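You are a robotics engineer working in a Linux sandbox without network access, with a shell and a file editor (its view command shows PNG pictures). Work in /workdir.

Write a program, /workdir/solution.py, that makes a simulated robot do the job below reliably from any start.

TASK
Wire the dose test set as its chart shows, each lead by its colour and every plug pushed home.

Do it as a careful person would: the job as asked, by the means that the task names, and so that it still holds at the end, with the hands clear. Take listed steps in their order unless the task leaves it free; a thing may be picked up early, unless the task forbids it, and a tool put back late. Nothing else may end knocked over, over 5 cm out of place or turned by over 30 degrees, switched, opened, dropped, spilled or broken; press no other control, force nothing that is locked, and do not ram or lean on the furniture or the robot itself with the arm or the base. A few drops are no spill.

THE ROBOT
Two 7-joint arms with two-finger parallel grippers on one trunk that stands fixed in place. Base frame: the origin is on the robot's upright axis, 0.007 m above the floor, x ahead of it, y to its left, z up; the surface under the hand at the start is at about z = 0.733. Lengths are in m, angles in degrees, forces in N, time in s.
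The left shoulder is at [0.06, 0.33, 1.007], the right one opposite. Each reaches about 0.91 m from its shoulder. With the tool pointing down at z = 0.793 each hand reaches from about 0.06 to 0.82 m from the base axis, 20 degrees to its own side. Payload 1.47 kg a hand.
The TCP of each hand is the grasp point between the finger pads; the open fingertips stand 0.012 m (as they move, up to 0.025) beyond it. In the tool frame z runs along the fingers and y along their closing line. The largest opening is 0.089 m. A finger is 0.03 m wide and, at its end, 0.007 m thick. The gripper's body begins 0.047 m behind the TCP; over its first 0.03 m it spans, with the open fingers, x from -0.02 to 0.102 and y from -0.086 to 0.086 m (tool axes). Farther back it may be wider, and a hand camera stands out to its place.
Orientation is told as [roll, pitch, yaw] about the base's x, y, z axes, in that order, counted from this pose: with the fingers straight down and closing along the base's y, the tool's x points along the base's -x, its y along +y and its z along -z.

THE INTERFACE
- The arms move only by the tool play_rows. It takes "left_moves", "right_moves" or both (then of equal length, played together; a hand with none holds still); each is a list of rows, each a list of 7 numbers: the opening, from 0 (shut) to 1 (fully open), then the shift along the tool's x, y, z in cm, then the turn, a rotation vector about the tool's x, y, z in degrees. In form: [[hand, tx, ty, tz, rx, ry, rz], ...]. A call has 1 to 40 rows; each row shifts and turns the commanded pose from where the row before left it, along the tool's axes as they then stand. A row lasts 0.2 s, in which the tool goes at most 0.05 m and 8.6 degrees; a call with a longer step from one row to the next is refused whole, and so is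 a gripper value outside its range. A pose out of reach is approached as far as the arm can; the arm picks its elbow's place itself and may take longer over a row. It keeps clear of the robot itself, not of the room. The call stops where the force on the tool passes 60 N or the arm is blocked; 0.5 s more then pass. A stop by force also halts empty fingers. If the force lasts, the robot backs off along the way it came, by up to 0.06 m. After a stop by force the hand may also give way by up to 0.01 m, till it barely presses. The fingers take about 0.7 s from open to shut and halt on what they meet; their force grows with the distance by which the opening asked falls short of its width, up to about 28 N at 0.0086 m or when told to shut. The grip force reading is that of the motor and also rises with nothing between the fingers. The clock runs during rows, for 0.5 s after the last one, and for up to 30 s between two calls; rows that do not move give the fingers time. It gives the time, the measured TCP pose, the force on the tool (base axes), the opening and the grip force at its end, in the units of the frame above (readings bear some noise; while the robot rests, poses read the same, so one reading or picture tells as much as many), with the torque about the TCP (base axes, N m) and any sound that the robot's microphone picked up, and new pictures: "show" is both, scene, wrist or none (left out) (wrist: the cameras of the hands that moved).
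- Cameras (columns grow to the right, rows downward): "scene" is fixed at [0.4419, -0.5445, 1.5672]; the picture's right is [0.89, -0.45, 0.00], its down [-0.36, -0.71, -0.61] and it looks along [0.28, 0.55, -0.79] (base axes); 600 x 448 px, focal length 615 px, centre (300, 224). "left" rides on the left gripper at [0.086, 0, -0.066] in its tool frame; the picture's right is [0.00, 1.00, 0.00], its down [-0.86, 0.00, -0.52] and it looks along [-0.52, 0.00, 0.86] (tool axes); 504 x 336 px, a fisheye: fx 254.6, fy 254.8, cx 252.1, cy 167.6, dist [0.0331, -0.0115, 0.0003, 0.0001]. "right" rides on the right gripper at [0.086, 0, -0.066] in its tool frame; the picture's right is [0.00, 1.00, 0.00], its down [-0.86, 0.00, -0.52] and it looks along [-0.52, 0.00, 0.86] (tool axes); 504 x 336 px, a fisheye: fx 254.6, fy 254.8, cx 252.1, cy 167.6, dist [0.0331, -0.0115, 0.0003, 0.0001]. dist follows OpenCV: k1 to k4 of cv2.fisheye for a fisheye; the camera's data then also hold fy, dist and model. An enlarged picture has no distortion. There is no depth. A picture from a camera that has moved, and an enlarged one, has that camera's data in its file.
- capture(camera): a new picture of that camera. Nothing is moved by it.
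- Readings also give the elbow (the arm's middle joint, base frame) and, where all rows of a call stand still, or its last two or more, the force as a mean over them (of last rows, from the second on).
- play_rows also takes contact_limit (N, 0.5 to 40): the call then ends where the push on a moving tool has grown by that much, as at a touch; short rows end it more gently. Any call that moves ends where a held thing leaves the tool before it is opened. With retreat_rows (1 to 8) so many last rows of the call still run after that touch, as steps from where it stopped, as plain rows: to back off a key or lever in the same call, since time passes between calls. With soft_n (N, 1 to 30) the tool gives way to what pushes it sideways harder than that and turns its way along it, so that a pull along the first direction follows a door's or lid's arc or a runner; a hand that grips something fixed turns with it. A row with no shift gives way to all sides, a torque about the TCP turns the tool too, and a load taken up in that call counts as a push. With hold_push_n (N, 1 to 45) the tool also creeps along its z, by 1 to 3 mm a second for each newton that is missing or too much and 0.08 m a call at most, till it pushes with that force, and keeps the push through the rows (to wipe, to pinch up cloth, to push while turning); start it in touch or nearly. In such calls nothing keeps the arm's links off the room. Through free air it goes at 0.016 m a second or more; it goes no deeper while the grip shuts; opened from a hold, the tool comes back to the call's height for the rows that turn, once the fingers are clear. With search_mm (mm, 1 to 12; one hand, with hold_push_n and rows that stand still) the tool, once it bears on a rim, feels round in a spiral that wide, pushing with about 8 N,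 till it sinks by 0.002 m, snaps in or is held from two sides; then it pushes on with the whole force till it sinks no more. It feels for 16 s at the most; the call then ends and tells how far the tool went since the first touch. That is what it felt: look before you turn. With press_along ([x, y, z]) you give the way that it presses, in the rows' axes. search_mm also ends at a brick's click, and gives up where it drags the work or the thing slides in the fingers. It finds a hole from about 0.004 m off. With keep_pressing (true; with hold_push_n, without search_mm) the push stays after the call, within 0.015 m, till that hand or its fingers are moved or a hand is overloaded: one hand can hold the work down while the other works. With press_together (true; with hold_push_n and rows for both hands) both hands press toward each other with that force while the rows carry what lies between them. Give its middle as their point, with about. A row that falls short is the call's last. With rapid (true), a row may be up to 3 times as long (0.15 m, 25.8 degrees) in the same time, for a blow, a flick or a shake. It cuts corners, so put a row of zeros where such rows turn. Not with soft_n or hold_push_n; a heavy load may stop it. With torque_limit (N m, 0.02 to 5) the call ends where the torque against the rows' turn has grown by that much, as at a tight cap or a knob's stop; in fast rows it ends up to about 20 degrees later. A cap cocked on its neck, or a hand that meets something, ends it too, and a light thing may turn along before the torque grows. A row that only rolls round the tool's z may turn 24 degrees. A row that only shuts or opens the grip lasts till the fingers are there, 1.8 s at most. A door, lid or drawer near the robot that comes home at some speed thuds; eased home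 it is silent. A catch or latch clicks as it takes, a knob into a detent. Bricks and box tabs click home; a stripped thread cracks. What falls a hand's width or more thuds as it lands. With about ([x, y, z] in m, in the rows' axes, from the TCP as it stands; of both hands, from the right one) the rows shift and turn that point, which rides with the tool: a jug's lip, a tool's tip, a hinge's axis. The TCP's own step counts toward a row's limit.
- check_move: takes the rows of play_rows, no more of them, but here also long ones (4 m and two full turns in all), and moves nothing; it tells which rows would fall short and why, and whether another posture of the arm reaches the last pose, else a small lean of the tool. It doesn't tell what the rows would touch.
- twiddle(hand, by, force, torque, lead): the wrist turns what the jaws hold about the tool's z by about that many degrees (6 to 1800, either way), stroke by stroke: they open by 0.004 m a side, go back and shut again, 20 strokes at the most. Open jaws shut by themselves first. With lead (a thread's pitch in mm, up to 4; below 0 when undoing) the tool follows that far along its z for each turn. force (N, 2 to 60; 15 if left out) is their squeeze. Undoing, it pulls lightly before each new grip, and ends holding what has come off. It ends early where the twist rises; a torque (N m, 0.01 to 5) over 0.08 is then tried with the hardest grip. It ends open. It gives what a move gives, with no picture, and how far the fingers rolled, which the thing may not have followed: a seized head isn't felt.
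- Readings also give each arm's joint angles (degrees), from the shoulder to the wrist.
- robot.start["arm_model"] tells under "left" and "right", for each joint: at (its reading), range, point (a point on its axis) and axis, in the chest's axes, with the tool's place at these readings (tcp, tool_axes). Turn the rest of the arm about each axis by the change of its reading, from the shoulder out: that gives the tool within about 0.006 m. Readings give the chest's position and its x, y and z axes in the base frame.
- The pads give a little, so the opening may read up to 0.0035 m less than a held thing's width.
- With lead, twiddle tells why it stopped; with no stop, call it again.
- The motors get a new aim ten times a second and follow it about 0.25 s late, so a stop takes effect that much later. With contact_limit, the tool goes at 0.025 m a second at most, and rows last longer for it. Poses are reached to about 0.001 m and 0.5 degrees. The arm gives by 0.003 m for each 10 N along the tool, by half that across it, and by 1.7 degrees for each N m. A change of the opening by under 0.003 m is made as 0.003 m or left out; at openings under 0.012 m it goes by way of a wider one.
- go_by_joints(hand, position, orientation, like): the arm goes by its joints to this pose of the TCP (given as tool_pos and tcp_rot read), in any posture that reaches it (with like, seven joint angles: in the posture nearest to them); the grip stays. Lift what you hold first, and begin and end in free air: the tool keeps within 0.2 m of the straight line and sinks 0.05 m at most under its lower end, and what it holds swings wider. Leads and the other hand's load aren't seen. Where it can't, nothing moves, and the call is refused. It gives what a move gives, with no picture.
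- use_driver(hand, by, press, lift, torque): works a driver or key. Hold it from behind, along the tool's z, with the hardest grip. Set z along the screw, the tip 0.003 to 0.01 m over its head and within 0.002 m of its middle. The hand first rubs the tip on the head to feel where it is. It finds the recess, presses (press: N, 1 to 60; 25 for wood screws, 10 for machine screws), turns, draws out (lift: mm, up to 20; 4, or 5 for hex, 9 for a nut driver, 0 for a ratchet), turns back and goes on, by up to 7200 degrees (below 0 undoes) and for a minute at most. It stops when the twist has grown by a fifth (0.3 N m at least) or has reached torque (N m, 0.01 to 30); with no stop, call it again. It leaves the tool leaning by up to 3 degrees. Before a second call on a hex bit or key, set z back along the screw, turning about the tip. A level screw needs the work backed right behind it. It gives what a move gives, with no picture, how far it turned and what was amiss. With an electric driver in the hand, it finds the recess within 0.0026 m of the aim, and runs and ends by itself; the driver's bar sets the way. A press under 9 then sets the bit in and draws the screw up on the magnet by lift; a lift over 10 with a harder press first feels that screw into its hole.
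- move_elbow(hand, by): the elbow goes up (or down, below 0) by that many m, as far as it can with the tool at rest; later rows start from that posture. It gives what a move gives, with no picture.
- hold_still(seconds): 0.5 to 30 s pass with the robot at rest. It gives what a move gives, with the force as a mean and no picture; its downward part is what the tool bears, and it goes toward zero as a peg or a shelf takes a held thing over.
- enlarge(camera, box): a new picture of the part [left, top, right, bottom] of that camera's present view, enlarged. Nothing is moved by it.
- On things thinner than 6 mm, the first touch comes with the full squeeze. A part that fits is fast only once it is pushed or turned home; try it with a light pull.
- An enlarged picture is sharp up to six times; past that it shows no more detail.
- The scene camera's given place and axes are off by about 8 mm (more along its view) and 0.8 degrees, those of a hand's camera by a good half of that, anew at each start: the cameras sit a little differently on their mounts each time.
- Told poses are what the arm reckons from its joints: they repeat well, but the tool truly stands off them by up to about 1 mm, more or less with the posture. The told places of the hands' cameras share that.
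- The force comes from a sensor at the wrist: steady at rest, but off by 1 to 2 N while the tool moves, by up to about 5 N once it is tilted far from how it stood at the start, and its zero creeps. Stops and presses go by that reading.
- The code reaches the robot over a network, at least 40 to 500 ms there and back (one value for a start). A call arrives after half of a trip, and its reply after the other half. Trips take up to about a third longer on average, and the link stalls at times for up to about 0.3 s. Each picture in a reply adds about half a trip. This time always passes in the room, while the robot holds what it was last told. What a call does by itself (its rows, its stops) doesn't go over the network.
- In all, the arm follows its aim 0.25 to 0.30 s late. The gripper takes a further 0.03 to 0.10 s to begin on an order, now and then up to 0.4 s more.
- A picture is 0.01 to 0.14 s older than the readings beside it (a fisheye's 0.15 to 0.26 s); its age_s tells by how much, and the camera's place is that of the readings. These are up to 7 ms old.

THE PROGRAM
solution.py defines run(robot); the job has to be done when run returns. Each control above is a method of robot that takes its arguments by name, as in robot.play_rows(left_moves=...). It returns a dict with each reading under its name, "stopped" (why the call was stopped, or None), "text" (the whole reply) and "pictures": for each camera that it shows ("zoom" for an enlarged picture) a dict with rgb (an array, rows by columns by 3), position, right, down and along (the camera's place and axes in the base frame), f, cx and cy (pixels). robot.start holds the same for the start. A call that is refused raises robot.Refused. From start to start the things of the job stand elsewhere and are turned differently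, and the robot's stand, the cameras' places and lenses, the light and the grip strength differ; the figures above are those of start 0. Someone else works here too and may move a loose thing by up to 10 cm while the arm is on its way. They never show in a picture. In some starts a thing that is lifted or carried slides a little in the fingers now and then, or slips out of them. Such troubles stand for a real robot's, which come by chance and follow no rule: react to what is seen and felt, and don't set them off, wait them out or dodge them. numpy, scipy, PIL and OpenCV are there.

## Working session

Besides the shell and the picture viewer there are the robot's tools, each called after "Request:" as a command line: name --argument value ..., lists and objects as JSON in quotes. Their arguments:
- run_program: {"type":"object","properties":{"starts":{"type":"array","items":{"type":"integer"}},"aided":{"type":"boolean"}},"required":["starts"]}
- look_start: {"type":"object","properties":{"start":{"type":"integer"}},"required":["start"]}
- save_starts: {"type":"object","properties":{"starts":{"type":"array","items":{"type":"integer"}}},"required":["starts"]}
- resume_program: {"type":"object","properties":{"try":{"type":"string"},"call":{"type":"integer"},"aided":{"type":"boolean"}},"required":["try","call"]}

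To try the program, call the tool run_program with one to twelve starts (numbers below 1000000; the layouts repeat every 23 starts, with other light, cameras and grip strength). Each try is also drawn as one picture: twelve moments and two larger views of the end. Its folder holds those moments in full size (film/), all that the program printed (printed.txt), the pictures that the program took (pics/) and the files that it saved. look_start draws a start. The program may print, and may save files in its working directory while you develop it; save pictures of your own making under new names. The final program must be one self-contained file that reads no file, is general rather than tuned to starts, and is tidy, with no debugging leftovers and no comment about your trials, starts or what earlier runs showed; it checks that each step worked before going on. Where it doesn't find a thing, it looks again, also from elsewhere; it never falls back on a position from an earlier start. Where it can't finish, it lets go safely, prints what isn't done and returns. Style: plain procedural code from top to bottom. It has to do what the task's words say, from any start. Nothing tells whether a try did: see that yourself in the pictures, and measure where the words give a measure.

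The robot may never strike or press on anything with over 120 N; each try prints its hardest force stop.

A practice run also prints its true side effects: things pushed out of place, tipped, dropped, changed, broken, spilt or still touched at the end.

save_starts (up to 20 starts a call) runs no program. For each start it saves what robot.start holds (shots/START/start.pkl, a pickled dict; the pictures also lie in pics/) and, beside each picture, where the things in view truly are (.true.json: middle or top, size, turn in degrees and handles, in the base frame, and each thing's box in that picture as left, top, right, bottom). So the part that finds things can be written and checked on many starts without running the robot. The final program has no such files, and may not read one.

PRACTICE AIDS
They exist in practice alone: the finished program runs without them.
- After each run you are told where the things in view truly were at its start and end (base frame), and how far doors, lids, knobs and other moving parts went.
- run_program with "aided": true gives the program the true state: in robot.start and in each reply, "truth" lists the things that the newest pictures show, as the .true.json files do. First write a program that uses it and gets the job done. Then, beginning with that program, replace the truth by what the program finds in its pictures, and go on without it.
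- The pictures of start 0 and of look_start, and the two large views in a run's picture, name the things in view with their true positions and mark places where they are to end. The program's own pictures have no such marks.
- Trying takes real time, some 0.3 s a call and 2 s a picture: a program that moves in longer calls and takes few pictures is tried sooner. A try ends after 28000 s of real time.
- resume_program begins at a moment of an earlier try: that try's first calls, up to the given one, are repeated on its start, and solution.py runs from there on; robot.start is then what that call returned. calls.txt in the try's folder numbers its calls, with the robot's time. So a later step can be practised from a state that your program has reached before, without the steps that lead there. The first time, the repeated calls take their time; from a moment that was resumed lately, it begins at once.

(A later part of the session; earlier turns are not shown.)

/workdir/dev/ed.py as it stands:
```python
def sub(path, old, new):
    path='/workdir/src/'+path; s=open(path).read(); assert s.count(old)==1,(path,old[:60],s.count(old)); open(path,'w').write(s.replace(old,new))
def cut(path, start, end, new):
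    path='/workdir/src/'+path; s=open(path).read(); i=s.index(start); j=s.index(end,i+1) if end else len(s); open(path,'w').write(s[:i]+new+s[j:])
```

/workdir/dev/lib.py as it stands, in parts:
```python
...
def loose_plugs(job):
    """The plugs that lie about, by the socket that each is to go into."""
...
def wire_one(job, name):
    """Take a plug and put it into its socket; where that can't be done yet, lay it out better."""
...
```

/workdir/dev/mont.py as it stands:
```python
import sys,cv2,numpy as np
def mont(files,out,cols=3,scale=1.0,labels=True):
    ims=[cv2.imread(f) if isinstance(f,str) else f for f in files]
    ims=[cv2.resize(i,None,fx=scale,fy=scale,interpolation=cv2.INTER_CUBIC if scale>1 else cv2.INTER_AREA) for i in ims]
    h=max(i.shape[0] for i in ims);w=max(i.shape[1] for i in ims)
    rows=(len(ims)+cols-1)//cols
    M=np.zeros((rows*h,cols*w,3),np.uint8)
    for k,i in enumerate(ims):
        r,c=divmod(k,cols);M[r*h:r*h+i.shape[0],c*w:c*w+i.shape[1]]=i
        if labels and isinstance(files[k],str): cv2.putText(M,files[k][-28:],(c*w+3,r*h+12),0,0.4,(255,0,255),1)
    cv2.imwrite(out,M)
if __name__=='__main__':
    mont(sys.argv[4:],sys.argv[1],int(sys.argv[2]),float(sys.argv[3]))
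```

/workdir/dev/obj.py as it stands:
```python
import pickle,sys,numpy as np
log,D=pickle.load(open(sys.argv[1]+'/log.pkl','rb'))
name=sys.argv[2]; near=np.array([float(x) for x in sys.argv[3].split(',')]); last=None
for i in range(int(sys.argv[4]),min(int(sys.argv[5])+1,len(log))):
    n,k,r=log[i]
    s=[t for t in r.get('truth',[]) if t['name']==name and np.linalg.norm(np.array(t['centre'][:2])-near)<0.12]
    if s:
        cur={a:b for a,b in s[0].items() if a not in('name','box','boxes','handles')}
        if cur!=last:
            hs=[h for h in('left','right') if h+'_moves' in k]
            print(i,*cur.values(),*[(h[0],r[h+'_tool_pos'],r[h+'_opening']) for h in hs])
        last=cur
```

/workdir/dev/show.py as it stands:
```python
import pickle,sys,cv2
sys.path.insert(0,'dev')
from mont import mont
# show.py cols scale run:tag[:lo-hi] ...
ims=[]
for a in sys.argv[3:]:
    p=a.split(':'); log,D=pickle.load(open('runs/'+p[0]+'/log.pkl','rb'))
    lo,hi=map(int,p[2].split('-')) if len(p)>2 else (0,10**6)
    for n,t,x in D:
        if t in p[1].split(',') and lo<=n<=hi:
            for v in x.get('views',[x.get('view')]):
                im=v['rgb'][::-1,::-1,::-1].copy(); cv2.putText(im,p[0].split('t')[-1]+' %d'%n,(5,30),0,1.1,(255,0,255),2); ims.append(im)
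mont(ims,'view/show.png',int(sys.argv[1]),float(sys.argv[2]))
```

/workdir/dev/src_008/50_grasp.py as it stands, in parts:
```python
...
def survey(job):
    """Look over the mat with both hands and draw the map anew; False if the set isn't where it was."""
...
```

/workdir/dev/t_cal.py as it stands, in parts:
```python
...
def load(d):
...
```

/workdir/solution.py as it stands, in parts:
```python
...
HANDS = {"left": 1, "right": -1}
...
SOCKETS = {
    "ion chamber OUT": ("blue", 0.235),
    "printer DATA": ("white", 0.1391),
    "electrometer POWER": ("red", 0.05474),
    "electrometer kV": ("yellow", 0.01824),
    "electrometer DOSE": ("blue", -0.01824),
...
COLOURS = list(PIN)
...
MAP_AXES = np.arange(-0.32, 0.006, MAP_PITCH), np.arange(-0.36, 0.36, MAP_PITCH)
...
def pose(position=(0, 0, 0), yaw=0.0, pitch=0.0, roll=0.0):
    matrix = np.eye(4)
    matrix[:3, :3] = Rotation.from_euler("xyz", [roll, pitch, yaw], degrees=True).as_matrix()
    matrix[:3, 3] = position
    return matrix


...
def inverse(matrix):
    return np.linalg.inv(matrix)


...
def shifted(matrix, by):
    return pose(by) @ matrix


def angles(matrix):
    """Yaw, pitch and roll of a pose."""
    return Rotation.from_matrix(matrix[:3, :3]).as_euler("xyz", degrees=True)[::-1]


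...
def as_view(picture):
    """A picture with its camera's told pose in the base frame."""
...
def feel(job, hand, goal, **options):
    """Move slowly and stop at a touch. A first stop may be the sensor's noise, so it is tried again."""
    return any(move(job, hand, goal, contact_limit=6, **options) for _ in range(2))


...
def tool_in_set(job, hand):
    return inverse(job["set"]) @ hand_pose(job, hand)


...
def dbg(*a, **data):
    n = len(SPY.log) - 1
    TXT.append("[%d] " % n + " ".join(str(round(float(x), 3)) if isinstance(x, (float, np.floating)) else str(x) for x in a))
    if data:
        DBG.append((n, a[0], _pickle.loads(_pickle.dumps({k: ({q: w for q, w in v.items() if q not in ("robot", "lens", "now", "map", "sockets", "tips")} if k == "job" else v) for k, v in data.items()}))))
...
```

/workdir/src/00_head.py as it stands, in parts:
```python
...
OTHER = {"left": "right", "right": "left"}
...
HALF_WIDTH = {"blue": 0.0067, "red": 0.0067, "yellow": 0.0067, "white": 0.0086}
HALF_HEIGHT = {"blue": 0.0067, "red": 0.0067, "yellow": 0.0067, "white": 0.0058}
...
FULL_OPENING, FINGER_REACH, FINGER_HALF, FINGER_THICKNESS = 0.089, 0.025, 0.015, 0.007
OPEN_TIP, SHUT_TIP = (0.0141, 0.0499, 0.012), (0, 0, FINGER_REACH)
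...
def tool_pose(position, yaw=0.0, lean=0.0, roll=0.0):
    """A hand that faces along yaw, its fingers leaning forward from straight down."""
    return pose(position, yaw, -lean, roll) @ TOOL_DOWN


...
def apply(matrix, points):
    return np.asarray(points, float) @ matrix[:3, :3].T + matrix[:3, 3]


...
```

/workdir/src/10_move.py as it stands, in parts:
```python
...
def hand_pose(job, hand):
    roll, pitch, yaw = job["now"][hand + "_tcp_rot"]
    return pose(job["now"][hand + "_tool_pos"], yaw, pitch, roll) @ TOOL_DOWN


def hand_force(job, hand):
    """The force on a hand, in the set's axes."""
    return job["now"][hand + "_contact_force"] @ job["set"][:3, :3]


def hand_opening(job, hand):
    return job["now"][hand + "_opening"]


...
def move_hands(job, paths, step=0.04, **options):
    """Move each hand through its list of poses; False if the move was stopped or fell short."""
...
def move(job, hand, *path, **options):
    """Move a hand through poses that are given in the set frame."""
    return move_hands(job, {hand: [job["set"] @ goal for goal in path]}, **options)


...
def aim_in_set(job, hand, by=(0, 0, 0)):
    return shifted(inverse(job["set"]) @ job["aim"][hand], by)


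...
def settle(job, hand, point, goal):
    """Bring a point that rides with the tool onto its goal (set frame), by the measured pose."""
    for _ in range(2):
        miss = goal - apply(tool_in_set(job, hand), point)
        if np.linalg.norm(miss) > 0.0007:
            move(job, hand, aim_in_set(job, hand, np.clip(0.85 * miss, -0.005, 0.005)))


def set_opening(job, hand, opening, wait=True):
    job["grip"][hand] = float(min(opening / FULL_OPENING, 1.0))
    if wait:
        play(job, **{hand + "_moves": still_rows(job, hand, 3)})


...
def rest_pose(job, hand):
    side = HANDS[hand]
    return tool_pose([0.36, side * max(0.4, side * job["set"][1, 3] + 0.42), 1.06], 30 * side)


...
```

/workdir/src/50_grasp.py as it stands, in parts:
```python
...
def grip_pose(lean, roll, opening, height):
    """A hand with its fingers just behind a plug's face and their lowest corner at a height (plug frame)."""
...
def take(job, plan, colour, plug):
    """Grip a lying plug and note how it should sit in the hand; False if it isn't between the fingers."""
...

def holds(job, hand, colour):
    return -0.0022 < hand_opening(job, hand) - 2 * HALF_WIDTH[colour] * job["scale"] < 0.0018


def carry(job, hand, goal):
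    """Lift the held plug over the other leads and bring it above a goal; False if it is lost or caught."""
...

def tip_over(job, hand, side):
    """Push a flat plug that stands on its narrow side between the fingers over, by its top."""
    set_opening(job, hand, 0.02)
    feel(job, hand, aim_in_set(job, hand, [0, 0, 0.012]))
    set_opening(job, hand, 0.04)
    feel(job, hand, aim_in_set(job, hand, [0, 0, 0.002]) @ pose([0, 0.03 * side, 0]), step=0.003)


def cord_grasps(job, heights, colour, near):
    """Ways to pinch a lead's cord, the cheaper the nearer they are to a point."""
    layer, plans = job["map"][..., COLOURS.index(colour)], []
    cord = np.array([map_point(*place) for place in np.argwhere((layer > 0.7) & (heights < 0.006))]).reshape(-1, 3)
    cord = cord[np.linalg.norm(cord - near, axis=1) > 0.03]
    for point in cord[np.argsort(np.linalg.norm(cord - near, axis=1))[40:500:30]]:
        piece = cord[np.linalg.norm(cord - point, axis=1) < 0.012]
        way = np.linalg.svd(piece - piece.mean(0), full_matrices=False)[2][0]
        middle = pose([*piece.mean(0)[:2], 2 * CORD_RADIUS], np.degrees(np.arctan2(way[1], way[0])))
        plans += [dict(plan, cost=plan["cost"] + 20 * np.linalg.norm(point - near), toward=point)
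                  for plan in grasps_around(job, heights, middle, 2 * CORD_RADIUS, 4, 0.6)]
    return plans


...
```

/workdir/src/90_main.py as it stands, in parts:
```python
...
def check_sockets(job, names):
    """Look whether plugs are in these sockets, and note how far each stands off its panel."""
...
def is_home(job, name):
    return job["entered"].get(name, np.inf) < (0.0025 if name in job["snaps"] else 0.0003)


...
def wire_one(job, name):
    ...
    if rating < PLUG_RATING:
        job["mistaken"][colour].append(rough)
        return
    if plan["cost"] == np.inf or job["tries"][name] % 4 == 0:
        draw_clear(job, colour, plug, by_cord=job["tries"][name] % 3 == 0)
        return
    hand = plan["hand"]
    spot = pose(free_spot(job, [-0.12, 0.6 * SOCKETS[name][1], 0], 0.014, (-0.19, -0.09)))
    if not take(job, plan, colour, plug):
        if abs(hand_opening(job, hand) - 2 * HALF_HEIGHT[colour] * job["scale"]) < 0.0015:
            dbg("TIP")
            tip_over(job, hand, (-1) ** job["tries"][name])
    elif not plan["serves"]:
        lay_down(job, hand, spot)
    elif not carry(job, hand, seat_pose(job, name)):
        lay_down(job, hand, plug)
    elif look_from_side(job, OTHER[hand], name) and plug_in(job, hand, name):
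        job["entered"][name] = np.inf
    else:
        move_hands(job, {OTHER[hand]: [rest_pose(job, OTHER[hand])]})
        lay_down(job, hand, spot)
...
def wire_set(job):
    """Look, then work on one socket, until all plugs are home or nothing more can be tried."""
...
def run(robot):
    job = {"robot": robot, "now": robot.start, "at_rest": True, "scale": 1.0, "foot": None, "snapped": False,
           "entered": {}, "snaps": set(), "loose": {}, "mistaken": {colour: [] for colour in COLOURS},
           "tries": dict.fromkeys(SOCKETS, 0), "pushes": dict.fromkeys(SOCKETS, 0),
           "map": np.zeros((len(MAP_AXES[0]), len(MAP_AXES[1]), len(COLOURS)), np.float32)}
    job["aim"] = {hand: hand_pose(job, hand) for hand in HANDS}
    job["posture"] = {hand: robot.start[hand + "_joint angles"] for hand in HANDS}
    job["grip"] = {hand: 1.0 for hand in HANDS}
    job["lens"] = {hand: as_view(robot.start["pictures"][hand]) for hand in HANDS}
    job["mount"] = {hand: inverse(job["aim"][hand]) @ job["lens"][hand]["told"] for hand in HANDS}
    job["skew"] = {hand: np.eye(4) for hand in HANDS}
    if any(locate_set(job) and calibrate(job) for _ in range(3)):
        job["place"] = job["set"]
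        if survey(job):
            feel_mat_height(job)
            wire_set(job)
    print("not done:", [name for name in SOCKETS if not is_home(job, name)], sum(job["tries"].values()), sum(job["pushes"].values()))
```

```bash
cd /workdir && python3 dev/show.py 4 0.5 010_start0:survey:90-130 010_start0:survey:204-204 010_start0:close:205-235; python3 - <<'E'
import pickle
log,D=pickle.load(open('runs/010_start0/log.pkl','rb'))
print([t for t in log[0][2]['truth'] if t['name']=='white plug'])
E
python3 dev/obj.py runs/010_start0 "white plug" 0.5,0.25 0 250 | cut -c1-200
```

```text
[{'name': 'white plug', 'centre': [0.505, 0.222, 0.747], 'size': [0.018, 0.012, 0.049], 'yaw': -9.0, 'tilt': 90, 'foot_top_z': [0.741, 0.753]}, {'name': 'white plug', 'centre': [0.558, -0.187, 0.747], 'size': [0.018, 0.012, 0.049], 'yaw': -169.0, 'tilt': 90, 'foot_top_z': [0.741, 0.753]}]
0 [0.505, 0.222, 0.747] [0.018, 0.012, 0.049] -9.0 90 [0.741, 0.753]
38 [0.505, 0.222, 0.747] [0.018, 0.012, 0.049] -10.0 90 [0.741, 0.753] ('l', [0.4642, 0.0486, 0.8484], 0.0)
50 [0.505, 0.222, 0.747] [0.018, 0.012, 0.049] -11.0 90 [0.741, 0.753] ('l', [0.4633, 0.0598, 0.8248], 0.0)
66 [0.505, 0.223, 0.747] [0.018, 0.012, 0.049] -12.0 90 [0.741, 0.753] ('l', [0.5835, 0.0252, 0.8329], 0.014)
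74 [0.505, 0.223, 0.747] [0.018, 0.012, 0.049] -11.0 90 [0.741, 0.753] ('l', [0.6536, 0.033, 0.8027], 0.014)
77 [0.505, 0.223, 0.747] [0.018, 0.012, 0.049] -12.0 90 [0.741, 0.753] ('r', [0.4776, -0.0429, 0.7646], 0.0)
102 [0.505, 0.223, 0.747] [0.018, 0.012, 0.049] -13.0 90 [0.741, 0.753] ('r', [0.5865, -0.0515, 0.8348], 0.018)
106 [0.52, 0.221, 0.75] [0.018, 0.012, 0.049] -176.0 90 [0.741, 0.759] ('r', [0.639, -0.0461, 0.795], 0.018)
107 [0.52, 0.221, 0.75] [0.018, 0.012, 0.049] -177.0 90 [0.741, 0.759]
109 [0.52, 0.221, 0.75] [0.018, 0.012, 0.049] -176.0 90 [0.741, 0.759] ('r', [0.6489, -0.0457, 0.8059], 0.018)
110 [0.52, 0.221, 0.75] [0.018, 0.012, 0.049] -175.0 90 [0.741, 0.759] ('r', [0.6495, -0.0471, 0.8045], 0.018)
112 [0.52, 0.221, 0.75] [0.018, 0.012, 0.049] -177.0 90 [0.741, 0.759] ('r', [0.6552, -0.0452, 0.8056], 0.018)
117 [0.52, 0.221, 0.75] [0.018, 0.012, 0.049] 171.0 90 [0.741, 0.759] ('r', [0.6599, -0.0447, 0.8054], 0.018)
118 [0.52, 0.221, 0.75] [0.018, 0.012, 0.049] 166.0 90 [0.741, 0.759] ('r', [0.6611, -0.0443, 0.8062], 0.018)
119 [0.52, 0.221, 0.75] [0.018, 0.012, 0.049] 169.0 90 [0.741, 0.759] ('r', [0.6607, -0.0448, 0.8057], 0.018)
121 [0.52, 0.221, 0.75] [0.018, 0.012, 0.049] 174.0 90 [0.741, 0.759] ('l', [0.4706, 0.034, 0.8962], 0.0)
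122 [0.52, 0.221, 0.75] [0.018, 0.012, 0.049] 175.0 90 [0.741, 0.759] ('l', [0.4706, 0.0338, 0.9507], 0.0)
123 [0.52, 0.221, 0.75] [0.018, 0.012, 0.049] 176.0 90 [0.741, 0.759] ('r', [0.6634, -0.0461, 0.8075], 0.0268)
138 [0.52, 0.221, 0.75] [0.018, 0.012, 0.049] 167.0 90 [0.741, 0.759] ('r', [0.6082, -0.2378, 0.8323], 0.014)
139 [0.52, 0.221, 0.75] [0.018, 0.012, 0.049] 168.0 90 [0.741, 0.759] ('l', [0.5156, -0.0562, 1.0563], 0.0888)
141 [0.52, 0.221, 0.75] [0.018, 0.012, 0.049] 174.0 90 [0.741, 0.759] ('r', [0.6582, -0.2335, 0.8319], 0.014)
142 [0.52, 0.221, 0.75] [0.018, 0.012, 0.049] 173.0 90 [0.741, 0.759] ('r', [0.6616, -0.2325, 0.792], 0.014)
143 [0.52, 0.221, 0.75] [0.018, 0.012, 0.049] 174.0 90 [0.741, 0.759]
144 [0.52, 0.221, 0.75] [0.018, 0.012, 0.049] 178.0 90 [0.741, 0.759] ('r', [0.6715, -0.2314, 0.8025], 0.014)
146 [0.52, 0.221, 0.75] [0.018, 0.012, 0.049] 170.0 90 [0.741, 0.759] ('r', [0.6788, -0.2305, 0.8027], 0.0136)
149 [0.52, 0.221, 0.75] [0.018, 0.012, 0.049] 172.0 90 [0.741, 0.759] ('l', [0.4937, -0.1973, 0.7647], 0.0)
150 [0.52, 0.221, 0.75] [0.018, 0.012, 0.049] 175.0 90 [0.741, 0.759] ('l', [0.4938, -0.1971, 0.7645], 0.0)
155 [0.52, 0.221, 0.75] [0.018, 0.012, 0.049] 177.0 90 [0.741, 0.759] ('r', [0.6847, -0.2303, 0.8032], 0.0136)
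157 [0.52, 0.221, 0.75] [0.018, 0.012, 0.049] -179.0 90 [0.741, 0.759] ('l', [0.4932, -0.1959, 0.7645], 0.0)
158 [0.52, 0.221, 0.75] [0.018, 0.012, 0.049] -177.0 90 [0.741, 0.759] ('l', [0.4924, -0.1943, 0.7645], 0.0)
159 [0.52, 0.221, 0.75] [0.018, 0.012, 0.049] -178.0 90 [0.741, 0.759] ('l', [0.4898, -0.1657, 0.8277], 0.0)
161 [0.52, 0.221, 0.75] [0.018, 0.012, 0.049] -118.0 90 [0.741, 0.759] ('r', [0.6843, -0.2303, 0.8026], 0.0228)
175 [0.52, 0.221, 0.75] [0.018, 0.012, 0.049] -179.0 90 [0.741, 0.759] ('l', [0.557, 0.1265, 0.768], 0.0216)
176 [0.52, 0.221, 0.75] [0.018, 0.012, 0.049] -180.0 90 [0.741, 0.759] ('l', [0.5573, 0.1264, 0.768], 0.0136)
177 [0.52, 0.221, 0.75] [0.018, 0.012, 0.049] 173.0 90 [0.741, 0.759] ('l', [0.5801, 0.0628, 0.8332], 0.014)
178 [0.52, 0.221, 0.75] [0.018, 0.012, 0.049] 174.0 90 [0.741, 0.759] ('r', [0.5227, -0.1256, 1.057], 0.0888)
180 [0.52, 0.221, 0.75] [0.018, 0.012, 0.049] 175.0 90 [0.741, 0.759] ('l', [0.6297, 0.0676, 0.8321], 0.014)
183 [0.52, 0.221, 0.75] [0.018, 0.012, 0.049] 174.0 90 [0.741, 0.759] ('l', [0.6417, 0.0702, 0.8025], 0.014)
185 [0.52, 0.221, 0.75] [0.018, 0.012, 0.049] 176.0 90 [0.741, 0.759] ('l', [0.6505, 0.0709, 0.803], 0.0136)
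188 [0.52, 0.221, 0.75] [0.018, 0.012, 0.049] 177.0 90 [0.741, 0.759] ('r', [0.4749, -0.0046, 0.7645], 0.0)
190 [0.52, 0.221, 0.75] [0.018, 0.012, 0.049] 175.0 90 [0.741, 0.759] ('r', [0.4749, -0.0046, 0.7644], 0.0)
193 [0.52, 0.221, 0.75] [0.018, 0.012, 0.049] 177.0 90 [0.741, 0.759] ('l', [0.6554, 0.0712, 0.8032], 0.0136)
194 [0.52, 0.221, 0.75] [0.018, 0.012, 0.049] 179.0 90 [0.741, 0.759] ('l', [0.6556, 0.0712, 0.8035], 0.0136)
195 [0.52, 0.221, 0.75] [0.018, 0.012, 0.049] -180.0 90 [0.741, 0.759] ('l', [0.6552, 0.0715, 0.8031], 0.0136)
196 [0.52, 0.221, 0.75] [0.018, 0.012, 0.049] -179.0 90 [0.741, 0.759] ('r', [0.4738, -0.0053, 0.7649], 0.0)
198 [0.52, 0.221, 0.75] [0.018, 0.012, 0.049] -178.0 90 [0.741, 0.759] ('r', [0.4771, -0.0353, 0.9489], 0.0)
199 [0.52, 0.221, 0.75] [0.018, 0.012, 0.049] -179.0 90 [0.741, 0.759] ('l', [0.6553, 0.0715, 0.803], 0.0228)
216 [0.52, 0.221, 0.75] [0.018, 0.012, 0.049] -178.0 90 [0.741, 0.759] ('l', [0.5195, 0.2135, 0.7679], 0.0256)
217 [0.521, 0.22, 0.75] [0.018, 0.012, 0.049] -170.0 90 [0.741, 0.759] ('l', [0.5196, 0.2134, 0.768], 0.012)
218 [0.521, 0.22, 0.75] [0.018, 0.012, 0.049] -171.0 90 [0.741, 0.759] ('l', [0.5202, 0.2133, 0.768], 0.02)
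219 [0.521, 0.22, 0.75] [0.018, 0.012, 0.049] -175.0 90 [0.741, 0.759] ('l', [0.5187, 0.2138, 0.7793], 0.02)
221 [0.532, 0.218, 0.751] [0.018, 0.012, 0.049] 168.0 90 [0.741, 0.76] ('l', [0.5482, 0.2069, 0.7808], 0.04)
222 [0.521, 0.22, 0.75] [0.018, 0.012, 0.049] 178.0 90 [0.741, 0.759] ('l', [0.5479, 0.2033, 0.8061], 0.04)
236 [0.521, 0.22, 0.75] [0.018, 0.012, 0.049] -176.0 90 [0.741, 0.759] ('l', [0.5205, 0.2138, 0.7677], 0.0256)
237 [0.522, 0.22, 0.75] [0.018, 0.012, 0.049] 169.0 90 [0.741, 0.759] ('l', [0.5208, 0.2137, 0.7677], 0.012)
238 [0.522, 0.22, 0.75] [0.018, 0.012, 0.049] -171.0 90 [0.741, 0.759] ('l', [0.5203, 0.2139, 0.7678], 0.0196)
239 [0.522, 0.22, 0.75] [0.018, 0.012, 0.049] -176.0 90 [0.741, 0.759] ('l', [0.5208, 0.2143, 0.7791], 0.02)
241 [0.508, 0.221, 0.752] [0.018, 0.012, 0.049] -8.0 90 [0.741, 0.762] ('l', [0.4913, 0.2203, 0.7813], 0.04)
242 [0.516, 0.22, 0.75] [0.018, 0.012, 0.049] -170.0 90 [0.741, 0.759] ('l', [0.4904, 0.2164, 0.8059], 0.04)
```

View /workdir/view/show.png

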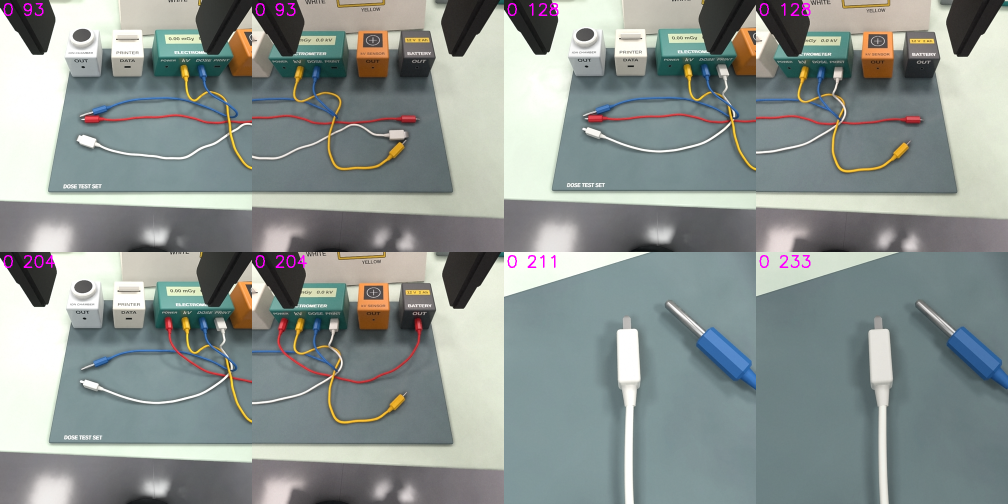

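```bash
cd /workdir && cp -r src dev/src_011 && python3 - <<'E'
import sys; sys.path.insert(0,'dev')
from ed import *
cut('50_grasp.py','def tip_over','def cord_grasps','''def lay_flat(job, hand, spot):
    """Put a plug that was gripped standing on its narrow side down tilted, so that it comes to lie flat."""
    job["tilt"] *= -1
    if carry(job, hand, spot):
        tilted = spot @ pose([0, 0, 0.018], roll=job["tilt"] * HANDS[hand]) @ inverse(job["held"])
        if feel(job, hand, shifted(tilted, [0, 0, 0.04])):
            feel(job, hand, tilted)
    dbg("FLAT", angles(tool_in_set(job, hand) @ job["held"]), (tool_in_set(job, hand) @ job["held"])[:3, 3] * 1000, job["now"]["stopped"])


''')
sub('90_main.py','''            dbg("TIP")
            tip_over(job, hand, (-1) ** job["tries"][name])''','''            lay_flat(job, hand, spot)''')
sub('90_main.py','"foot": None, "snapped": False,','"foot": None, "snapped": False, "tilt": 56,')
E
cat > dev/mkres.py <<'E'
# mkres.py run call [extra-code-file]: solution.py that resumes wire_set with the job stored at that survey
import pickle,sys,base64,zlib,subprocess,numpy as np
subprocess.run(['sh','dev/mk.sh'])
log,D=pickle.load(open('runs/'+sys.argv[1]+'/log.pkl','rb'))
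job=[x['job'] for n,t,x in D if n==int(sys.argv[2]) and 'job' in x][0]
job['posture']={h:log[0][2][h+'_joint angles'] for h in('left','right')}
blob=base64.b85encode(zlib.compress(pickle.dumps(job))).decode()
extra=open(sys.argv[3]).read() if len(sys.argv)>3 else '    wire_set(job)\n'
open('solution.py','a').write('''
def _run(robot):
    import base64, zlib
    job = {"foot": None, "snapped": False, "tilt": 56}
    job.update(_pickle.loads(zlib.decompress(base64.b85decode(%r))))
    job.update(robot=robot, now=robot.hold_still(seconds=0.5), at_rest=True, map=np.zeros((len(MAP_AXES[0]), len(MAP_AXES[1]), len(COLOURS)), np.float32))
    job.setdefault("place", job["set"])
    job["lens"] = {hand: as_view(robot.capture(camera=hand)["pictures"][hand]) for hand in HANDS}
'''%blob+extra+'''    print("not done:", [name for name in SOCKETS if not is_home(job, name)])
''')
print(job.keys())
E
python3 dev/mkres.py 010_start0 204; sed -n 200,208p runs/010_start0/calls.txt | cut -c1-150; python3 - <<'E'
import pickle
log,D=pickle.load(open('/workdir/runs/010_start0/log.pkl','rb'))
m=log[0][2]['arm_model']['left']
print(m if not isinstance(m,dict) else {k:([j['range'] for j in v] if k=='joints' else '') for k,v in m.items()})
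print([ (i,log[i][0]) for i in range(199,207)])
E
```

```text
dict_keys(['scale', 'snapped', 'entered', 'snaps', 'loose', 'mistaken', 'tries', 'pushes', 'aim', 'grip', 'mount', 'skew', 'set', 'labels', 'held', 'seat', 'posture'])
200 464.2 s play_rows
201 470.1 s play_rows
202 472.3 s play_rows
203 472.5 s enlarge
204 472.9 s enlarge
205 473.5 s enlarge
206 474.1 s enlarge
207 474.6 s enlarge
208 475.2 s enlarge
{'at': '', 'range': '', 'point': '', 'axis': '', 'slides': '', 'tcp': '', 'tool_axes': ''}
[(199, 'play_rows'), (200, 'play_rows'), (201, 'play_rows'), (202, 'play_rows'), (203, 'enlarge'), (204, 'enlarge'), (205, 'enlarge'), (206, 'enlarge')]
```

Request:
resume_program --try "010_start0" --call 202 --aided true

```text
start 0: the program ran to its end; ended at 1130 s after 339 calls; force stops 0; side effects: none; picture: runs/011_start0/film.png
truly, at the start (base frame, m): blue test lead middle [0.61, -0.001, 0.745]; blue plug middle [0.603, 0.179, 0.748], turned -58.0 degrees; blue plug middle [0.644, -0.219, 0.748], turned -174.0 degrees; red test lead middle [0.575, 0.005, 0.744]; red plug middle [0.553, 0.223, 0.748], turned 6.0 degrees; red plug middle [0.596, -0.213, 0.748], turned -174.0 degrees; white test lead middle [0.523, 0.014, 0.744]; white plug middle [0.505, 0.222, 0.747], turned -9.0 degrees; white plug middle [0.558, -0.187, 0.747], turned -169.0 degrees; yellow test lead middle [0.485, -0.004, 0.746]; yellow plug middle [0.459, 0.166, 0.748], turned -40.0 degrees; yellow plug middle [0.533, -0.189, 0.748], turned -131.0 degrees; dose test set middle [0.609, 0.009, 0.782], turned -84.0 degrees
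truly, at the end (base frame, m): blue test lead middle [0.588, 0.087, 0.767]; blue plug middle [0.655, 0.258, 0.783], turned 96.0 degrees; blue plug middle [0.681, -0.003, 0.783], turned -84.0 degrees; red test lead middle [0.594, -0.086, 0.76]; red plug middle [0.663, 0.071, 0.783], turned -83.0 degrees; red plug middle [0.693, -0.228, 0.783], turned -86.0 degrees; white test lead middle [0.537, -0.016, 0.751]; white plug middle [0.533, 0.128, 0.75], turned 172.0 degrees; white plug middle [0.674, -0.042, 0.783], turned -83.0 degrees; yellow test lead middle [0.601, -0.05, 0.765]; yellow plug middle [0.669, 0.034, 0.783], turned -85.0 degrees; yellow plug middle [0.685, -0.129, 0.783], turned -85.0 degrees; dose test set middle [0.61, 0.009, 0.782], turned -84.0 degrees
not done: ['printer DATA']
```

```bash
cd /workdir; python3 dev/summ.py runs/011_start0 -v | cut -c1-520; python3 dev/show.py 4 0.5 011_start0:survey:0-60
```

```text
== 011_start0 
 |MENDED left [-118.8, 1.4, 141.8]
[16] prn 0.79 [-142.2 222.3] 71.5 0.76 left 8 0 4 0 0.99 0 0.62 |dn 0.34 1.7 F |cl 12.0 2.4 |FLAT [0.5 0.1 -18.1] [-118.9 81.9 65.1] None => False False |MENDED left [-132.1, 1.4, 155.2]
[41] prn 0.80 [-123.1 130.1] 38.5 0.70 left 8 0 4 0 0.99 0 0.68 |dn 0.54 0.7 F |cl 12.0 -0.3 |FLAT [-0. -0.1 56.] [-119.2 83. 18.2] None => False False |MENDED left [-117.9, 1.6, 141.2]
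[65] sens 0.85 [-172.3 -192.3] -47.0 0.70 right 8 0 4 0 0.99 0 0.61 |dn 0.24 2.9 F |cl 14.0 3.3 |br [-210.6 -82.5] -20.0 1.21 F[10.6 3. 32.5] [-0. -0.2] |ih 1.25 [-0.5 0. -0.7] -0.3 [0.7 -0.] |a:-16.8(0.2,-0.5) |8:-1.8 |13:1.2* |14:1.1 |1:1.1(-0.,-0.3) => True True
[115] ion 0.86 [-89.9 206.9] 114.5 0.91 left 8 0 4 0 0.99 0 0.75 |dn 0.54 1.4 F |cl 14.0 2.0 |br [-210.6 180.4] 20.0 1.61 F[10.4 -3.2 29.2] [-0.1 0.1] |ih 1.14 [-0.4 0.2 0.3] -0.11 [-0.3 0.3] |a:-34.2(0.3,-0.4) |8:-10.1 |13:-8.4 |18:-1.5 |23:2.3* |24:2.4 |1:2.7(1.,-0.) => True True |MENDED left [-146.9, 2.0, 169.8]
[169] prn 0.80 [-120.9 108.9] 23.0 0.66 left 8 0 4 0 0.99 0 0.68 |dn 0.44 1.1 F |cl 12.0 2.2 |FLAT [0.4 0.2 -19.1] [-131.8 64.7 65.7] None => False False |MENDED left [-130.9, 1.6, 154.2]
[195] prn 0.81 [-135.8 110.3] 37.0 0.69 left 8 0 4 0 0.99 0 0.67 |DRAW white 0.59 left 8 0 4 0 1 0 0.66 [-32.5 -0.] |dn 0.64 0.9 F |SHIFT [-24.8 27.4] 8.0 => False False |MENDED left [-139.7, 1.9, 162.9]
[218] prn 0.82 [-161.4 139.3] 41.5 0.69 left 8 0 4 0 0.99 0 0.62 |dn 0.34 1.3 F |cl 12.0 2.5 |FLAT [0.1 -0.2 56.] [-123.2 83.5 18.4] None => False False |MENDED left [-146.5, 1.5, 169.5]
[244] prn 0.81 [-126. 98.3] 18.5 0.65 left 8 0 4 0 0.99 0 0.68 |dn 0.44 1.4 F |cl 12.0 1.6 |FLAT [0.4 0.4 -20.] [-136. 56.6 66.6] None => False False |MENDED left [-130.8, 1.9, 154.3]
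[269] prn 0.81 [-141.9 105.6] 38.5 0.7 left 8 0 4 0 0.99 0 0.67 |dn 0.64 0.9 F |cl 12.0 2.3 |FLAT [0.1 -0. 56.1] [-123.1 71.6 18.1] None => False False |MENDED left [-147.1, 1.7, 170.0]
[294] prn 0.81 [-125.3 86.2] 17.0 0.65 left 8 0 4 0 0.99 0 0.69 |DRAW white 0.6 left 8 0 4 0 1 0 0.66 [-32.5 0.] |dn 0.64 1.2 F |SHIFT [-14.4 34.8] 8.0 => False False |MENDED left [-136.4, 1.7, 159.8]
[317] prn 0.81 [-140.5 122.7] 23.0 0.65 left 8 0 4 0 0.99 0 0.64 |dn 0.54 1.2 F |cl 12.0 1.5 |FLAT [0.6 0.2 -18.7] [-124.2 80.6 66.7] None => False False |MENDED left [-132.7, 1.3, 156.2] real 1212 cpu 54 gaps 0.2 0.4 -0.0 0.4 0.8 0.8 0.4
```

View /workdir/view/show.png

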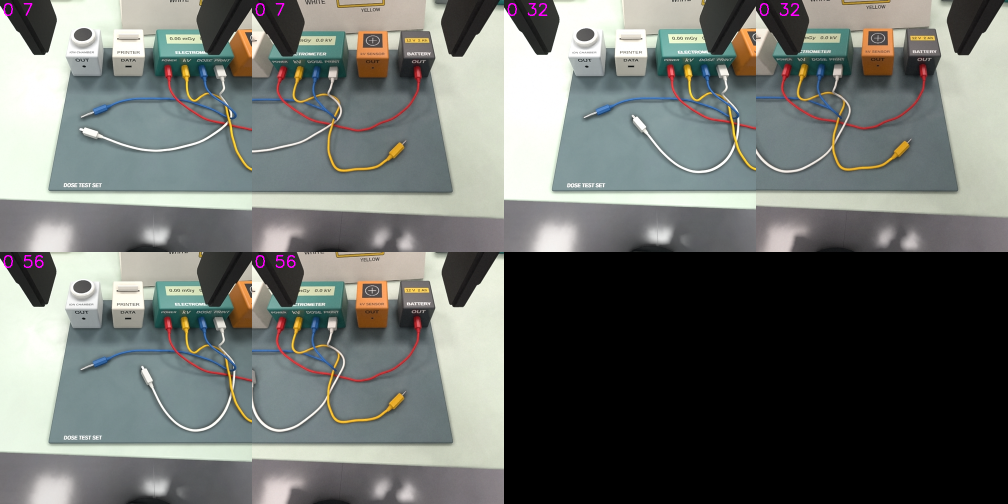

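```bash
cd /workdir && python3 - <<'E'
import pickle
log,D=pickle.load(open('runs/011_start0/log.pkl','rb'))
for i in list(range(6,10))+list(range(22,30)):
    n,k,r=log[i]
    t=r['text']
    print(i,n,{a:(len(b) if 'moves' in a else b) for a,b in k.items()},r.get('left_joint angles'),r.get('left_tcp_rot'),r.get('left_elbow'))
    if i in(8,24,25): print('   ',t[:500])
log,D=pickle.load(open('runs/010_start0/log.pkl','rb'))
m=log[0][2]['arm_model']['left']
for k,v in m.items(): print(k,v)
E
sed -n 206,214p runs/011_start0/calls.txt
```

```text
6 enlarge {'camera': 'left', 'box': [121, 0, 383, 262]} None None None
7 enlarge {'camera': 'right', 'box': [118, 0, 380, 262]} None None None
8 go_by_joints {'hand': 'left', 'position': [0.4967, 0.1482, 1.0559], 'orientation': [-0.1, -0.1, 5.7], 'like': [52.2, -16.3, -24.8, 115.7, -6.9, 79.2, -150.5]} [-118.8, 1.4, 141.8, 103.6, -0.9, 77.7, -151.2] [0.1, 0.1, 5.5] [0.1048, 0.316, 1.3009]
    time: 482.1
left_tool_pos: [0.4973, 0.1482, 1.0553]
left_tcp_rot: [0.1, 0.1, 5.5]
left_contact_force: [-0.3, 0.2, -0.2]
left_moment: [-0.02, -0.05, 0.01]
left_opening: 0.0884
left_gripper_force: 0.0
left_joint angles: [-118.8, 1.4, 141.8, 103.6, -0.9, 77.7, -151.2]
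left_elbow: [0.1048, 0.316, 1.3009]
right_tool_pos: [0.5257, -0.15, 1.055]
right_tcp_rot: [0.1, -0.1, 5.4]
right_contact_force: [0.1, 0.0, 0.0]
right_moment: [0.01, 0.01, 0.0]
right_opening: 0.0888
right_gripper_force: 0.0
right_joint
9 enlarge {'camera': 'right', 'box': [287, 141, 371, 225]} None None None
22 play_rows {'left_moves': 3} [-125.6, -26.0, 142.6, 126.9, 14.0, 33.8, -94.9] [0.0, -7.8, 77.1] [0.182, 0.2141, 1.2519]
23 play_rows {'left_moves': 13, 'contact_limit': 8} [-130.1, -22.1, 156.8, 116.0, 6.7, 37.4, -150.8] [0.2, -7.7, 5.6] [0.176, 0.2251, 1.2601]
24 play_rows {'left_moves': 9, 'contact_limit': 6} [-150.6, -17.8, 175.2, 124.6, 30.9, 24.7, -175.2] [-17.9, -7.6, 7.9] [0.1841, 0.266, 1.2701]
    time: 516.7
left_tool_pos: [0.5481, 0.0909, 0.8254]
left_tcp_rot: [-17.9, -7.6, 7.9]
left_contact_force: [-0.1, 0.1, 0.1]
left_moment: [0.02, -0.02, 0.0]
left_opening: 0.012
left_gripper_force: 27.5
left_joint angles: [-150.6, -17.8, 175.2, 124.6, 30.9, 24.7, -175.2]
left_elbow: [0.1841, 0.266, 1.2701]
left hand out of reach, approached as far as the arm can: row 3 (row 3: joint 3, 7 at its end (1 is at the shoulder); short by 0.002 m and 3.0 degrees)
right_tool_pos: [0.3611, -0.4048, 1.0601]
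ri
25 play_rows {'left_moves': 6, 'contact_limit': 6} [-150.9, -17.9, 175.3, 124.5, 31.7, 24.8, -175.3] [-18.3, -7.3, 8.5] [0.1841, 0.266, 1.2701]
    time: 517.7
left_tool_pos: [0.548, 0.091, 0.8249]
left_tcp_rot: [-18.3, -7.3, 8.5]
left_contact_force: [-0.1, -0.1, 0.1]
left_moment: [0.05, -0.02, 0.01]
left_opening: 0.012
left_gripper_force: 28.2
left_joint angles: [-150.9, -17.9, 175.3, 124.5, 31.7, 24.8, -175.3]
left_elbow: [0.1841, 0.266, 1.2701]
left hand out of reach, approached as far as the arm can: row 1 (row 1: joint 3, 7 at its end (1 is at the shoulder); short by 0.005 m and 7.0 degrees)
right_tool_pos: [0.3611, -0.405, 1.0601]
rig
26 play_rows {'left_moves': 3} [-150.8, -17.9, 175.3, 124.5, 31.7, 24.8, -175.3] [-18.3, -7.3, 8.5] [0.1841, 0.266, 1.2701]
27 play_rows {'left_moves': 2, 'contact_limit': 6} [-145.6, -14.0, 168.9, 125.6, 31.3, 28.2, -174.9] [-18.3, -7.3, 8.5] [0.166, 0.2702, 1.2791]
28 play_rows {'left_moves': 4, 'contact_limit': 6} [-135.6, -4.1, 157.2, 120.4, 20.6, 42.2, -164.6] [-18.3, -7.3, 8.5] [0.1239, 0.296, 1.2962]
29 play_rows {'left_moves': 9, 'right_moves': 9} [-133.4, 1.4, 156.4, 103.7, -0.7, 77.6, -151.5] [0.1, 0.0, 5.3] [0.1031, 0.3149, 1.3011]
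at [52.2, -16.34, -24.81, 115.7, -6.9, 79.25, -150.47]
range [[-175.0, 175.0], [-116.0, 118.0], [-175.0, 175.0], [-3.0, 181.0], [-175.0, 175.0], [-95.0, 178.0], [-175.0, 175.0]]
point [[0.06, 0.33, 0.0], [0.06, 0.33, 0.0], [0.0095, 0.3951, 0.2812], [0.0549, 0.3725, 0.2946], [0.3646, 0.2075, 0.3065], [0.3646, 0.2075, 0.3065], [0.4308, 0.17, 0.2095]]
axis [[0.0, 0.0, -1.0], [0.7901, 0.6129, 0.0], [0.1725, -0.2223, -0.9596], [0.4704, 0.8745, -0.118], [-0.8546, 0.4848, 0.186], [0.4934, 0.8698, 0.0], [-0.0006, 0.0003, 1.0]]
slides [False, False, False, False, False, False, False]
tcp [0.4309, 0.1699, 0.0597]
tool_axes [[-1.0, 0.0006, -0.0006], [0.0006, 1.0, -0.0003], [0.0006, -0.0003, -1.0]]
206 475.5 s play_rows
207 476.7 s hold_still
208 477.0 s enlarge
209 477.4 s enlarge
210 482.1 s go_by_joints
211 482.3 s enlarge
212 483.0 s enlarge
213 483.6 s enlarge
214 484.2 s enlarge
```

```bash
cd /workdir && python3 - <<'E'
import sys; sys.path.insert(0,'dev')
from ed import *
sub('50_grasp.py','''    job["tilt"] *= -1
''','''    job["tilt"] *= -1
    spot = spot @ pose(yaw=40 * HANDS[hand])
''')
E
cat > dev/x1.py <<'E'
    hand = "left"
    def tell(w): dbg("J", w, job["now"][hand + "_joint angles"], job["now"]["time"])
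    tell("start")
    q = np.array(job["now"][hand + "_joint angles"])
    like = (q * [1, -1, 1, 1, 1, 1, 1] + [180, 0, -180, 0, 0, 0, 0]).tolist()
    for dz in (0, 0.02, -0.03):
        try:
            job["now"] = robot.go_by_joints(hand=hand, position=(np.array(job["now"][hand + "_tool_pos"]) + [0, 0, dz]).tolist(), orientation=job["now"][hand + "_tcp_rot"], like=like)
        except robot.Refused as e:
            dbg("J", "refused", str(e))
        tell(str(dz))
    job["aim"][hand] = hand_pose(job, hand)
    for n in range(2):
        job["tilt"] = 56
        survey(job)
        job["loose"] = loose_plugs(job)
        job["tries"]["printer DATA"] = 1
        if "printer DATA" in job["loose"]:
            wire_one(job, "printer DATA")
    survey(job)
E
python3 dev/mkres.py 010_start0 204 dev/x1.py
```

```text
dict_keys(['scale', 'snapped', 'entered', 'snaps', 'loose', 'mistaken', 'tries', 'pushes', 'aim', 'grip', 'mount', 'skew', 'set', 'labels', 'held', 'seat', 'posture'])
```

Request:
resume_program --try "010_start0" --call 202 --aided true

```text
start 0: the program ran to its end; ended at 592 s after 45 calls; force stops 0; side effects: none; picture: runs/012_start0/film.png
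truly, at the start (base frame, m): blue test lead middle [0.61, -0.001, 0.745]; blue plug middle [0.603, 0.179, 0.748], turned -58.0 degrees; blue plug middle [0.644, -0.219, 0.748], turned -174.0 degrees; red test lead middle [0.575, 0.005, 0.744]; red plug middle [0.553, 0.223, 0.748], turned 6.0 degrees; red plug middle [0.596, -0.213, 0.748], turned -174.0 degrees; white test lead middle [0.523, 0.014, 0.744]; white plug middle [0.505, 0.222, 0.747], turned -9.0 degrees; white plug middle [0.558, -0.187, 0.747], turned -169.0 degrees; yellow test lead middle [0.485, -0.004, 0.746]; yellow plug middle [0.459, 0.166, 0.748], turned -40.0 degrees; yellow plug middle [0.533, -0.189, 0.748], turned -131.0 degrees; dose test set middle [0.609, 0.009, 0.782], turned -84.0 degrees
truly, at the end (base frame, m): blue test lead middle [0.605, 0.033, 0.757]; blue plug middle [0.569, 0.22, 0.748], turned -150.0 degrees; blue plug middle [0.681, -0.003, 0.783], turned -84.0 degrees; red test lead middle [0.595, -0.087, 0.759]; red plug middle [0.663, 0.071, 0.783], turned -84.0 degrees; red plug middle [0.693, -0.228, 0.783], turned -85.0 degrees; white test lead middle [0.538, -0.025, 0.751]; white plug middle [0.545, 0.109, 0.75], turned -178.0 degrees; white plug middle [0.674, -0.042, 0.783], turned -83.0 degrees; yellow test lead middle [0.564, -0.058, 0.753]; yellow plug middle [0.669, 0.034, 0.783], turned -85.0 degrees; yellow plug middle [0.531, -0.193, 0.748], turned -131.0 degrees; dose test set middle [0.61, 0.009, 0.782], turned -84.0 degrees
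not done: ['ion chamber OUT', 'printer DATA', 'electrometer POWER', 'kV sensor OUT']
```

```bash
cd /workdir; python3 dev/summ.py runs/012_start0 -v | cut -c1-520; python3 dev/obj.py runs/012_start0 "white plug" 0.52,0.15 0 70 | cut -c1-200 | sed 's/\[0.018, 0.012, 0.049\]//'
```

```text
== 012_start0 
 |J start [-119.9, 1.8, 143.0, 104.0, -1.1, 77.4, -151.0] 473.5 |J 0 [-118.6, 1.7, 141.8, 104.0, -1.2, 77.3, -150.8] 478.8 |J 0.02 [-130.2, 1.3, 153.1, 100.5, -0.6, 80.5, -151.3] 483.2 |J -0.03 [-128.7, 1.2, 151.5, 105.5, -0.6, 75.6, -151.2] 487.8 |MENDED left [-126.6, 1.7, 149.8]
[14] prn 0.79 [-142.2 222.3] 71.5 0.76 left 8 0 4 0 0.99 0 0.62 |dn 0.44 1.7 F |cl 12.0 2.1 |FLAT [40. -0. -56.1] [-118.7 82.9 17.5] None
[31] prn 0.84 [-113. 74.6] 20.0 0.66 left 8 0 4 0 0.99 0 0.72 |dn 0.64 0.8 F |cl 12.0 1.9 |FLAT [40. 0.1 -56.] [-131. 112.7 18.] None real 209 cpu 12 gaps
0 [0.52, 0.221, 0.75]  -179.0 90 [0.741, 0.759]
17 [0.52, 0.221, 0.75]  -178.0 90 [0.741, 0.759] ('l', [0.519, 0.2136, 0.7679], 0.0252)
18 [0.521, 0.221, 0.75]  -11.0 90 [0.741, 0.759] ('l', [0.5195, 0.2136, 0.7679], 0.012)
19 [0.556, 0.085, 0.815]  -20.0 90 [0.806, 0.824] ('l', [0.5507, 0.0799, 0.8324], 0.012)
20 [0.554, 0.087, 0.8]  -44.0 90 [0.79, 0.81] ('l', [0.5381, 0.0926, 0.81], 0.012)
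21 [0.555, 0.086, 0.759]  -45.0 90 [0.749, 0.769] ('l', [0.539, 0.0915, 0.7694], 0.012)
22 [0.562, 0.078, 0.75]  -176.0 90 [0.741, 0.759] ('l', [0.5388, 0.0921, 0.7702], 0.0208)
23 [0.562, 0.078, 0.75]  178.0 90 [0.741, 0.759] ('l', [0.5217, 0.1038, 0.7838], 0.0208)
34 [0.562, 0.078, 0.75]  -176.0 90 [0.741, 0.759] ('l', [0.5564, 0.0751, 0.7681], 0.0256)
35 [0.562, 0.077, 0.75]  -57.0 90 [0.741, 0.759] ('l', [0.5564, 0.0753, 0.7682], 0.012)
36 [0.54, 0.112, 0.813]  41.0 94 [0.803, 0.824] ('l', [0.5359, 0.108, 0.8326], 0.012)
37 [0.539, 0.113, 0.799]  -40.0 92 [0.788, 0.81] ('l', [0.5236, 0.1206, 0.8097], 0.012)
38 [0.54, 0.113, 0.759]  -40.0 92 [0.748, 0.77] ('l', [0.5245, 0.1209, 0.7701], 0.012)
39 [0.545, 0.109, 0.75]  -174.0 90 [0.741, 0.759] ('l', [0.5246, 0.1209, 0.7707], 0.0204)
40 [0.545, 0.109, 0.75]  -178.0 90 [0.741, 0.759] ('l', [0.5072, 0.1329, 0.7836], 0.0208)
```

```bash
cd /workdir && python3 - <<'E'
import sys; sys.path.insert(0,'dev')
from ed import *
cut('50_grasp.py','def lay_flat','def cord_grasps','''def pass_plug(job, giver, place, tilt, grip):
    """Hold the plug out at a place in the air, for the other hand to take with a grip (plug frame).
    Both hands tilt outward by so much about the plug's axis. Gives the hand that holds it afterward."""
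    taker, roll = OTHER[giver], tilt * HANDS[giver]
    if not move(job, giver, place @ pose(roll=-roll) @ inverse(job["held"]), contact_limit=8):
        return giver
    tool = tool_in_set(job, giver) @ job["held"] @ pose(roll=2 * roll) @ grip
    back = pose([0, 0, -0.05])
    set_opening(job, taker, 0.03, wait=False)
    if move(job, taker, shifted(tool @ back, [0, 0.15 * HANDS[taker], 0]), tool @ back) and feel(job, taker, tool):
        settle(job, taker, SHUT_TIP, apply(tool, SHUT_TIP))
        set_opening(job, taker, 0)
    dbg("PASS", taker, hand_opening(job, taker) * 1000, hand_force(job, taker), job["now"]["stopped"])
    free = taker
    if 0.008 < hand_opening(job, taker) < 0.02:
        free, job["held"] = giver, inverse(grip)
    set_opening(job, free, 0.03)
    feel(job, free, aim_in_set(job, free) @ back)
    move(job, free, aim_in_set(job, free, [0, 0.15 * HANDS[free], 0]))
    return OTHER[free]


def turn_flat(job, hand):
    """A flat plug that its cord's twist has stood on its narrow side won't stay down flat. Take it
    farther back, and pass it to the other hand and back with a quarter turn on one of the two ways.
    Gives the hand that holds it afterward."""
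    side, plug = HANDS[hand], aim_in_set(job, hand) @ job["held"]
    job["held"] = job["held"] @ pose([0.008, 0, 0])
    set_opening(job, hand, 0.02)
    feel(job, hand, plug @ inverse(job["held"]))
    set_opening(job, hand, 0)
    place = [-0.18, 0.06 * side - 0.7 * job["set"][1, 3], 0.11]
    by_front = tool_pose([0.005, 0, 0], 180, 35) @ pose([FINGER_HALF, 0, -FINGER_REACH])
    by_back = shifted(grip_pose(8, 0, 0.02, -0.008), [-0.008, 0, 0])
    ways = [(pose(place, 40 * side), 45), (pose(place, -15 * side), 0)][::job["turn"]]
    job["turn"] *= -1
    if carry(job, hand, pose(place)) and pass_plug(job, hand, *ways[0], by_front) != hand:
        return pass_plug(job, OTHER[hand], *ways[1], by_back)
    return hand


''')
sub('90_main.py','''    if not take(job, plan, colour, plug):
        if abs(hand_opening(job, hand) - 2 * HALF_HEIGHT[colour] * job["scale"]) < 0.0015:
            lay_flat(job, hand, spot)
    elif not plan["serves"]:
''','''    if not take(job, plan, colour, plug) and spans(job, hand, HALF_HEIGHT[colour]):
        hand = turn_flat(job, hand)
        move_hands(job, {OTHER[hand]: [rest_pose(job, OTHER[hand])]})
    if not holds(job, hand, colour):
        pass
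    elif not plan["serves"] or hand != plan["hand"]:
''')
sub('50_grasp.py','''def holds(job, hand, colour):
    return -0.0022 < hand_opening(job, hand) - 2 * HALF_WIDTH[colour] * job["scale"] < 0.0018
''','''def spans(job, hand, half_width):
    return -0.0022 < hand_opening(job, hand) - 2 * half_width * job["scale"] < 0.0018


def holds(job, hand, colour):
    return spans(job, hand, HALF_WIDTH[colour])
''')
sub('90_main.py','"tilt": 56','"turn": 1')
E
sed -i 's/"tilt": 56/"turn": 1/' dev/mkres.py
cat > dev/x1.py <<'E'
    hand = "left"
    def tell(w): dbg("J", w, job["now"][hand + "_joint angles"], job["now"]["time"])
    tell("start")
    for p in ([0.4309, 0.1697, 1.0665], [0.36, 0.25, 1.06]):
        try:
            job["now"] = robot.go_by_joints(hand=hand, position=p, orientation=[0, 0, 0], like=job["posture"][hand])
        except robot.Refused as e:
            dbg("J", "refused", str(e))
        tell(str(p))
    job["aim"][hand] = hand_pose(job, hand)
    survey(job)
    job["loose"] = loose_plugs(job)
    job["tries"]["printer DATA"] = 1
    wire_one(job, "printer DATA")
    survey(job)
    check_sockets(job, job["entered"])
E
python3 dev/mkres.py 010_start0 204 dev/x1.py >/dev/null
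```

```text
(no output)
```

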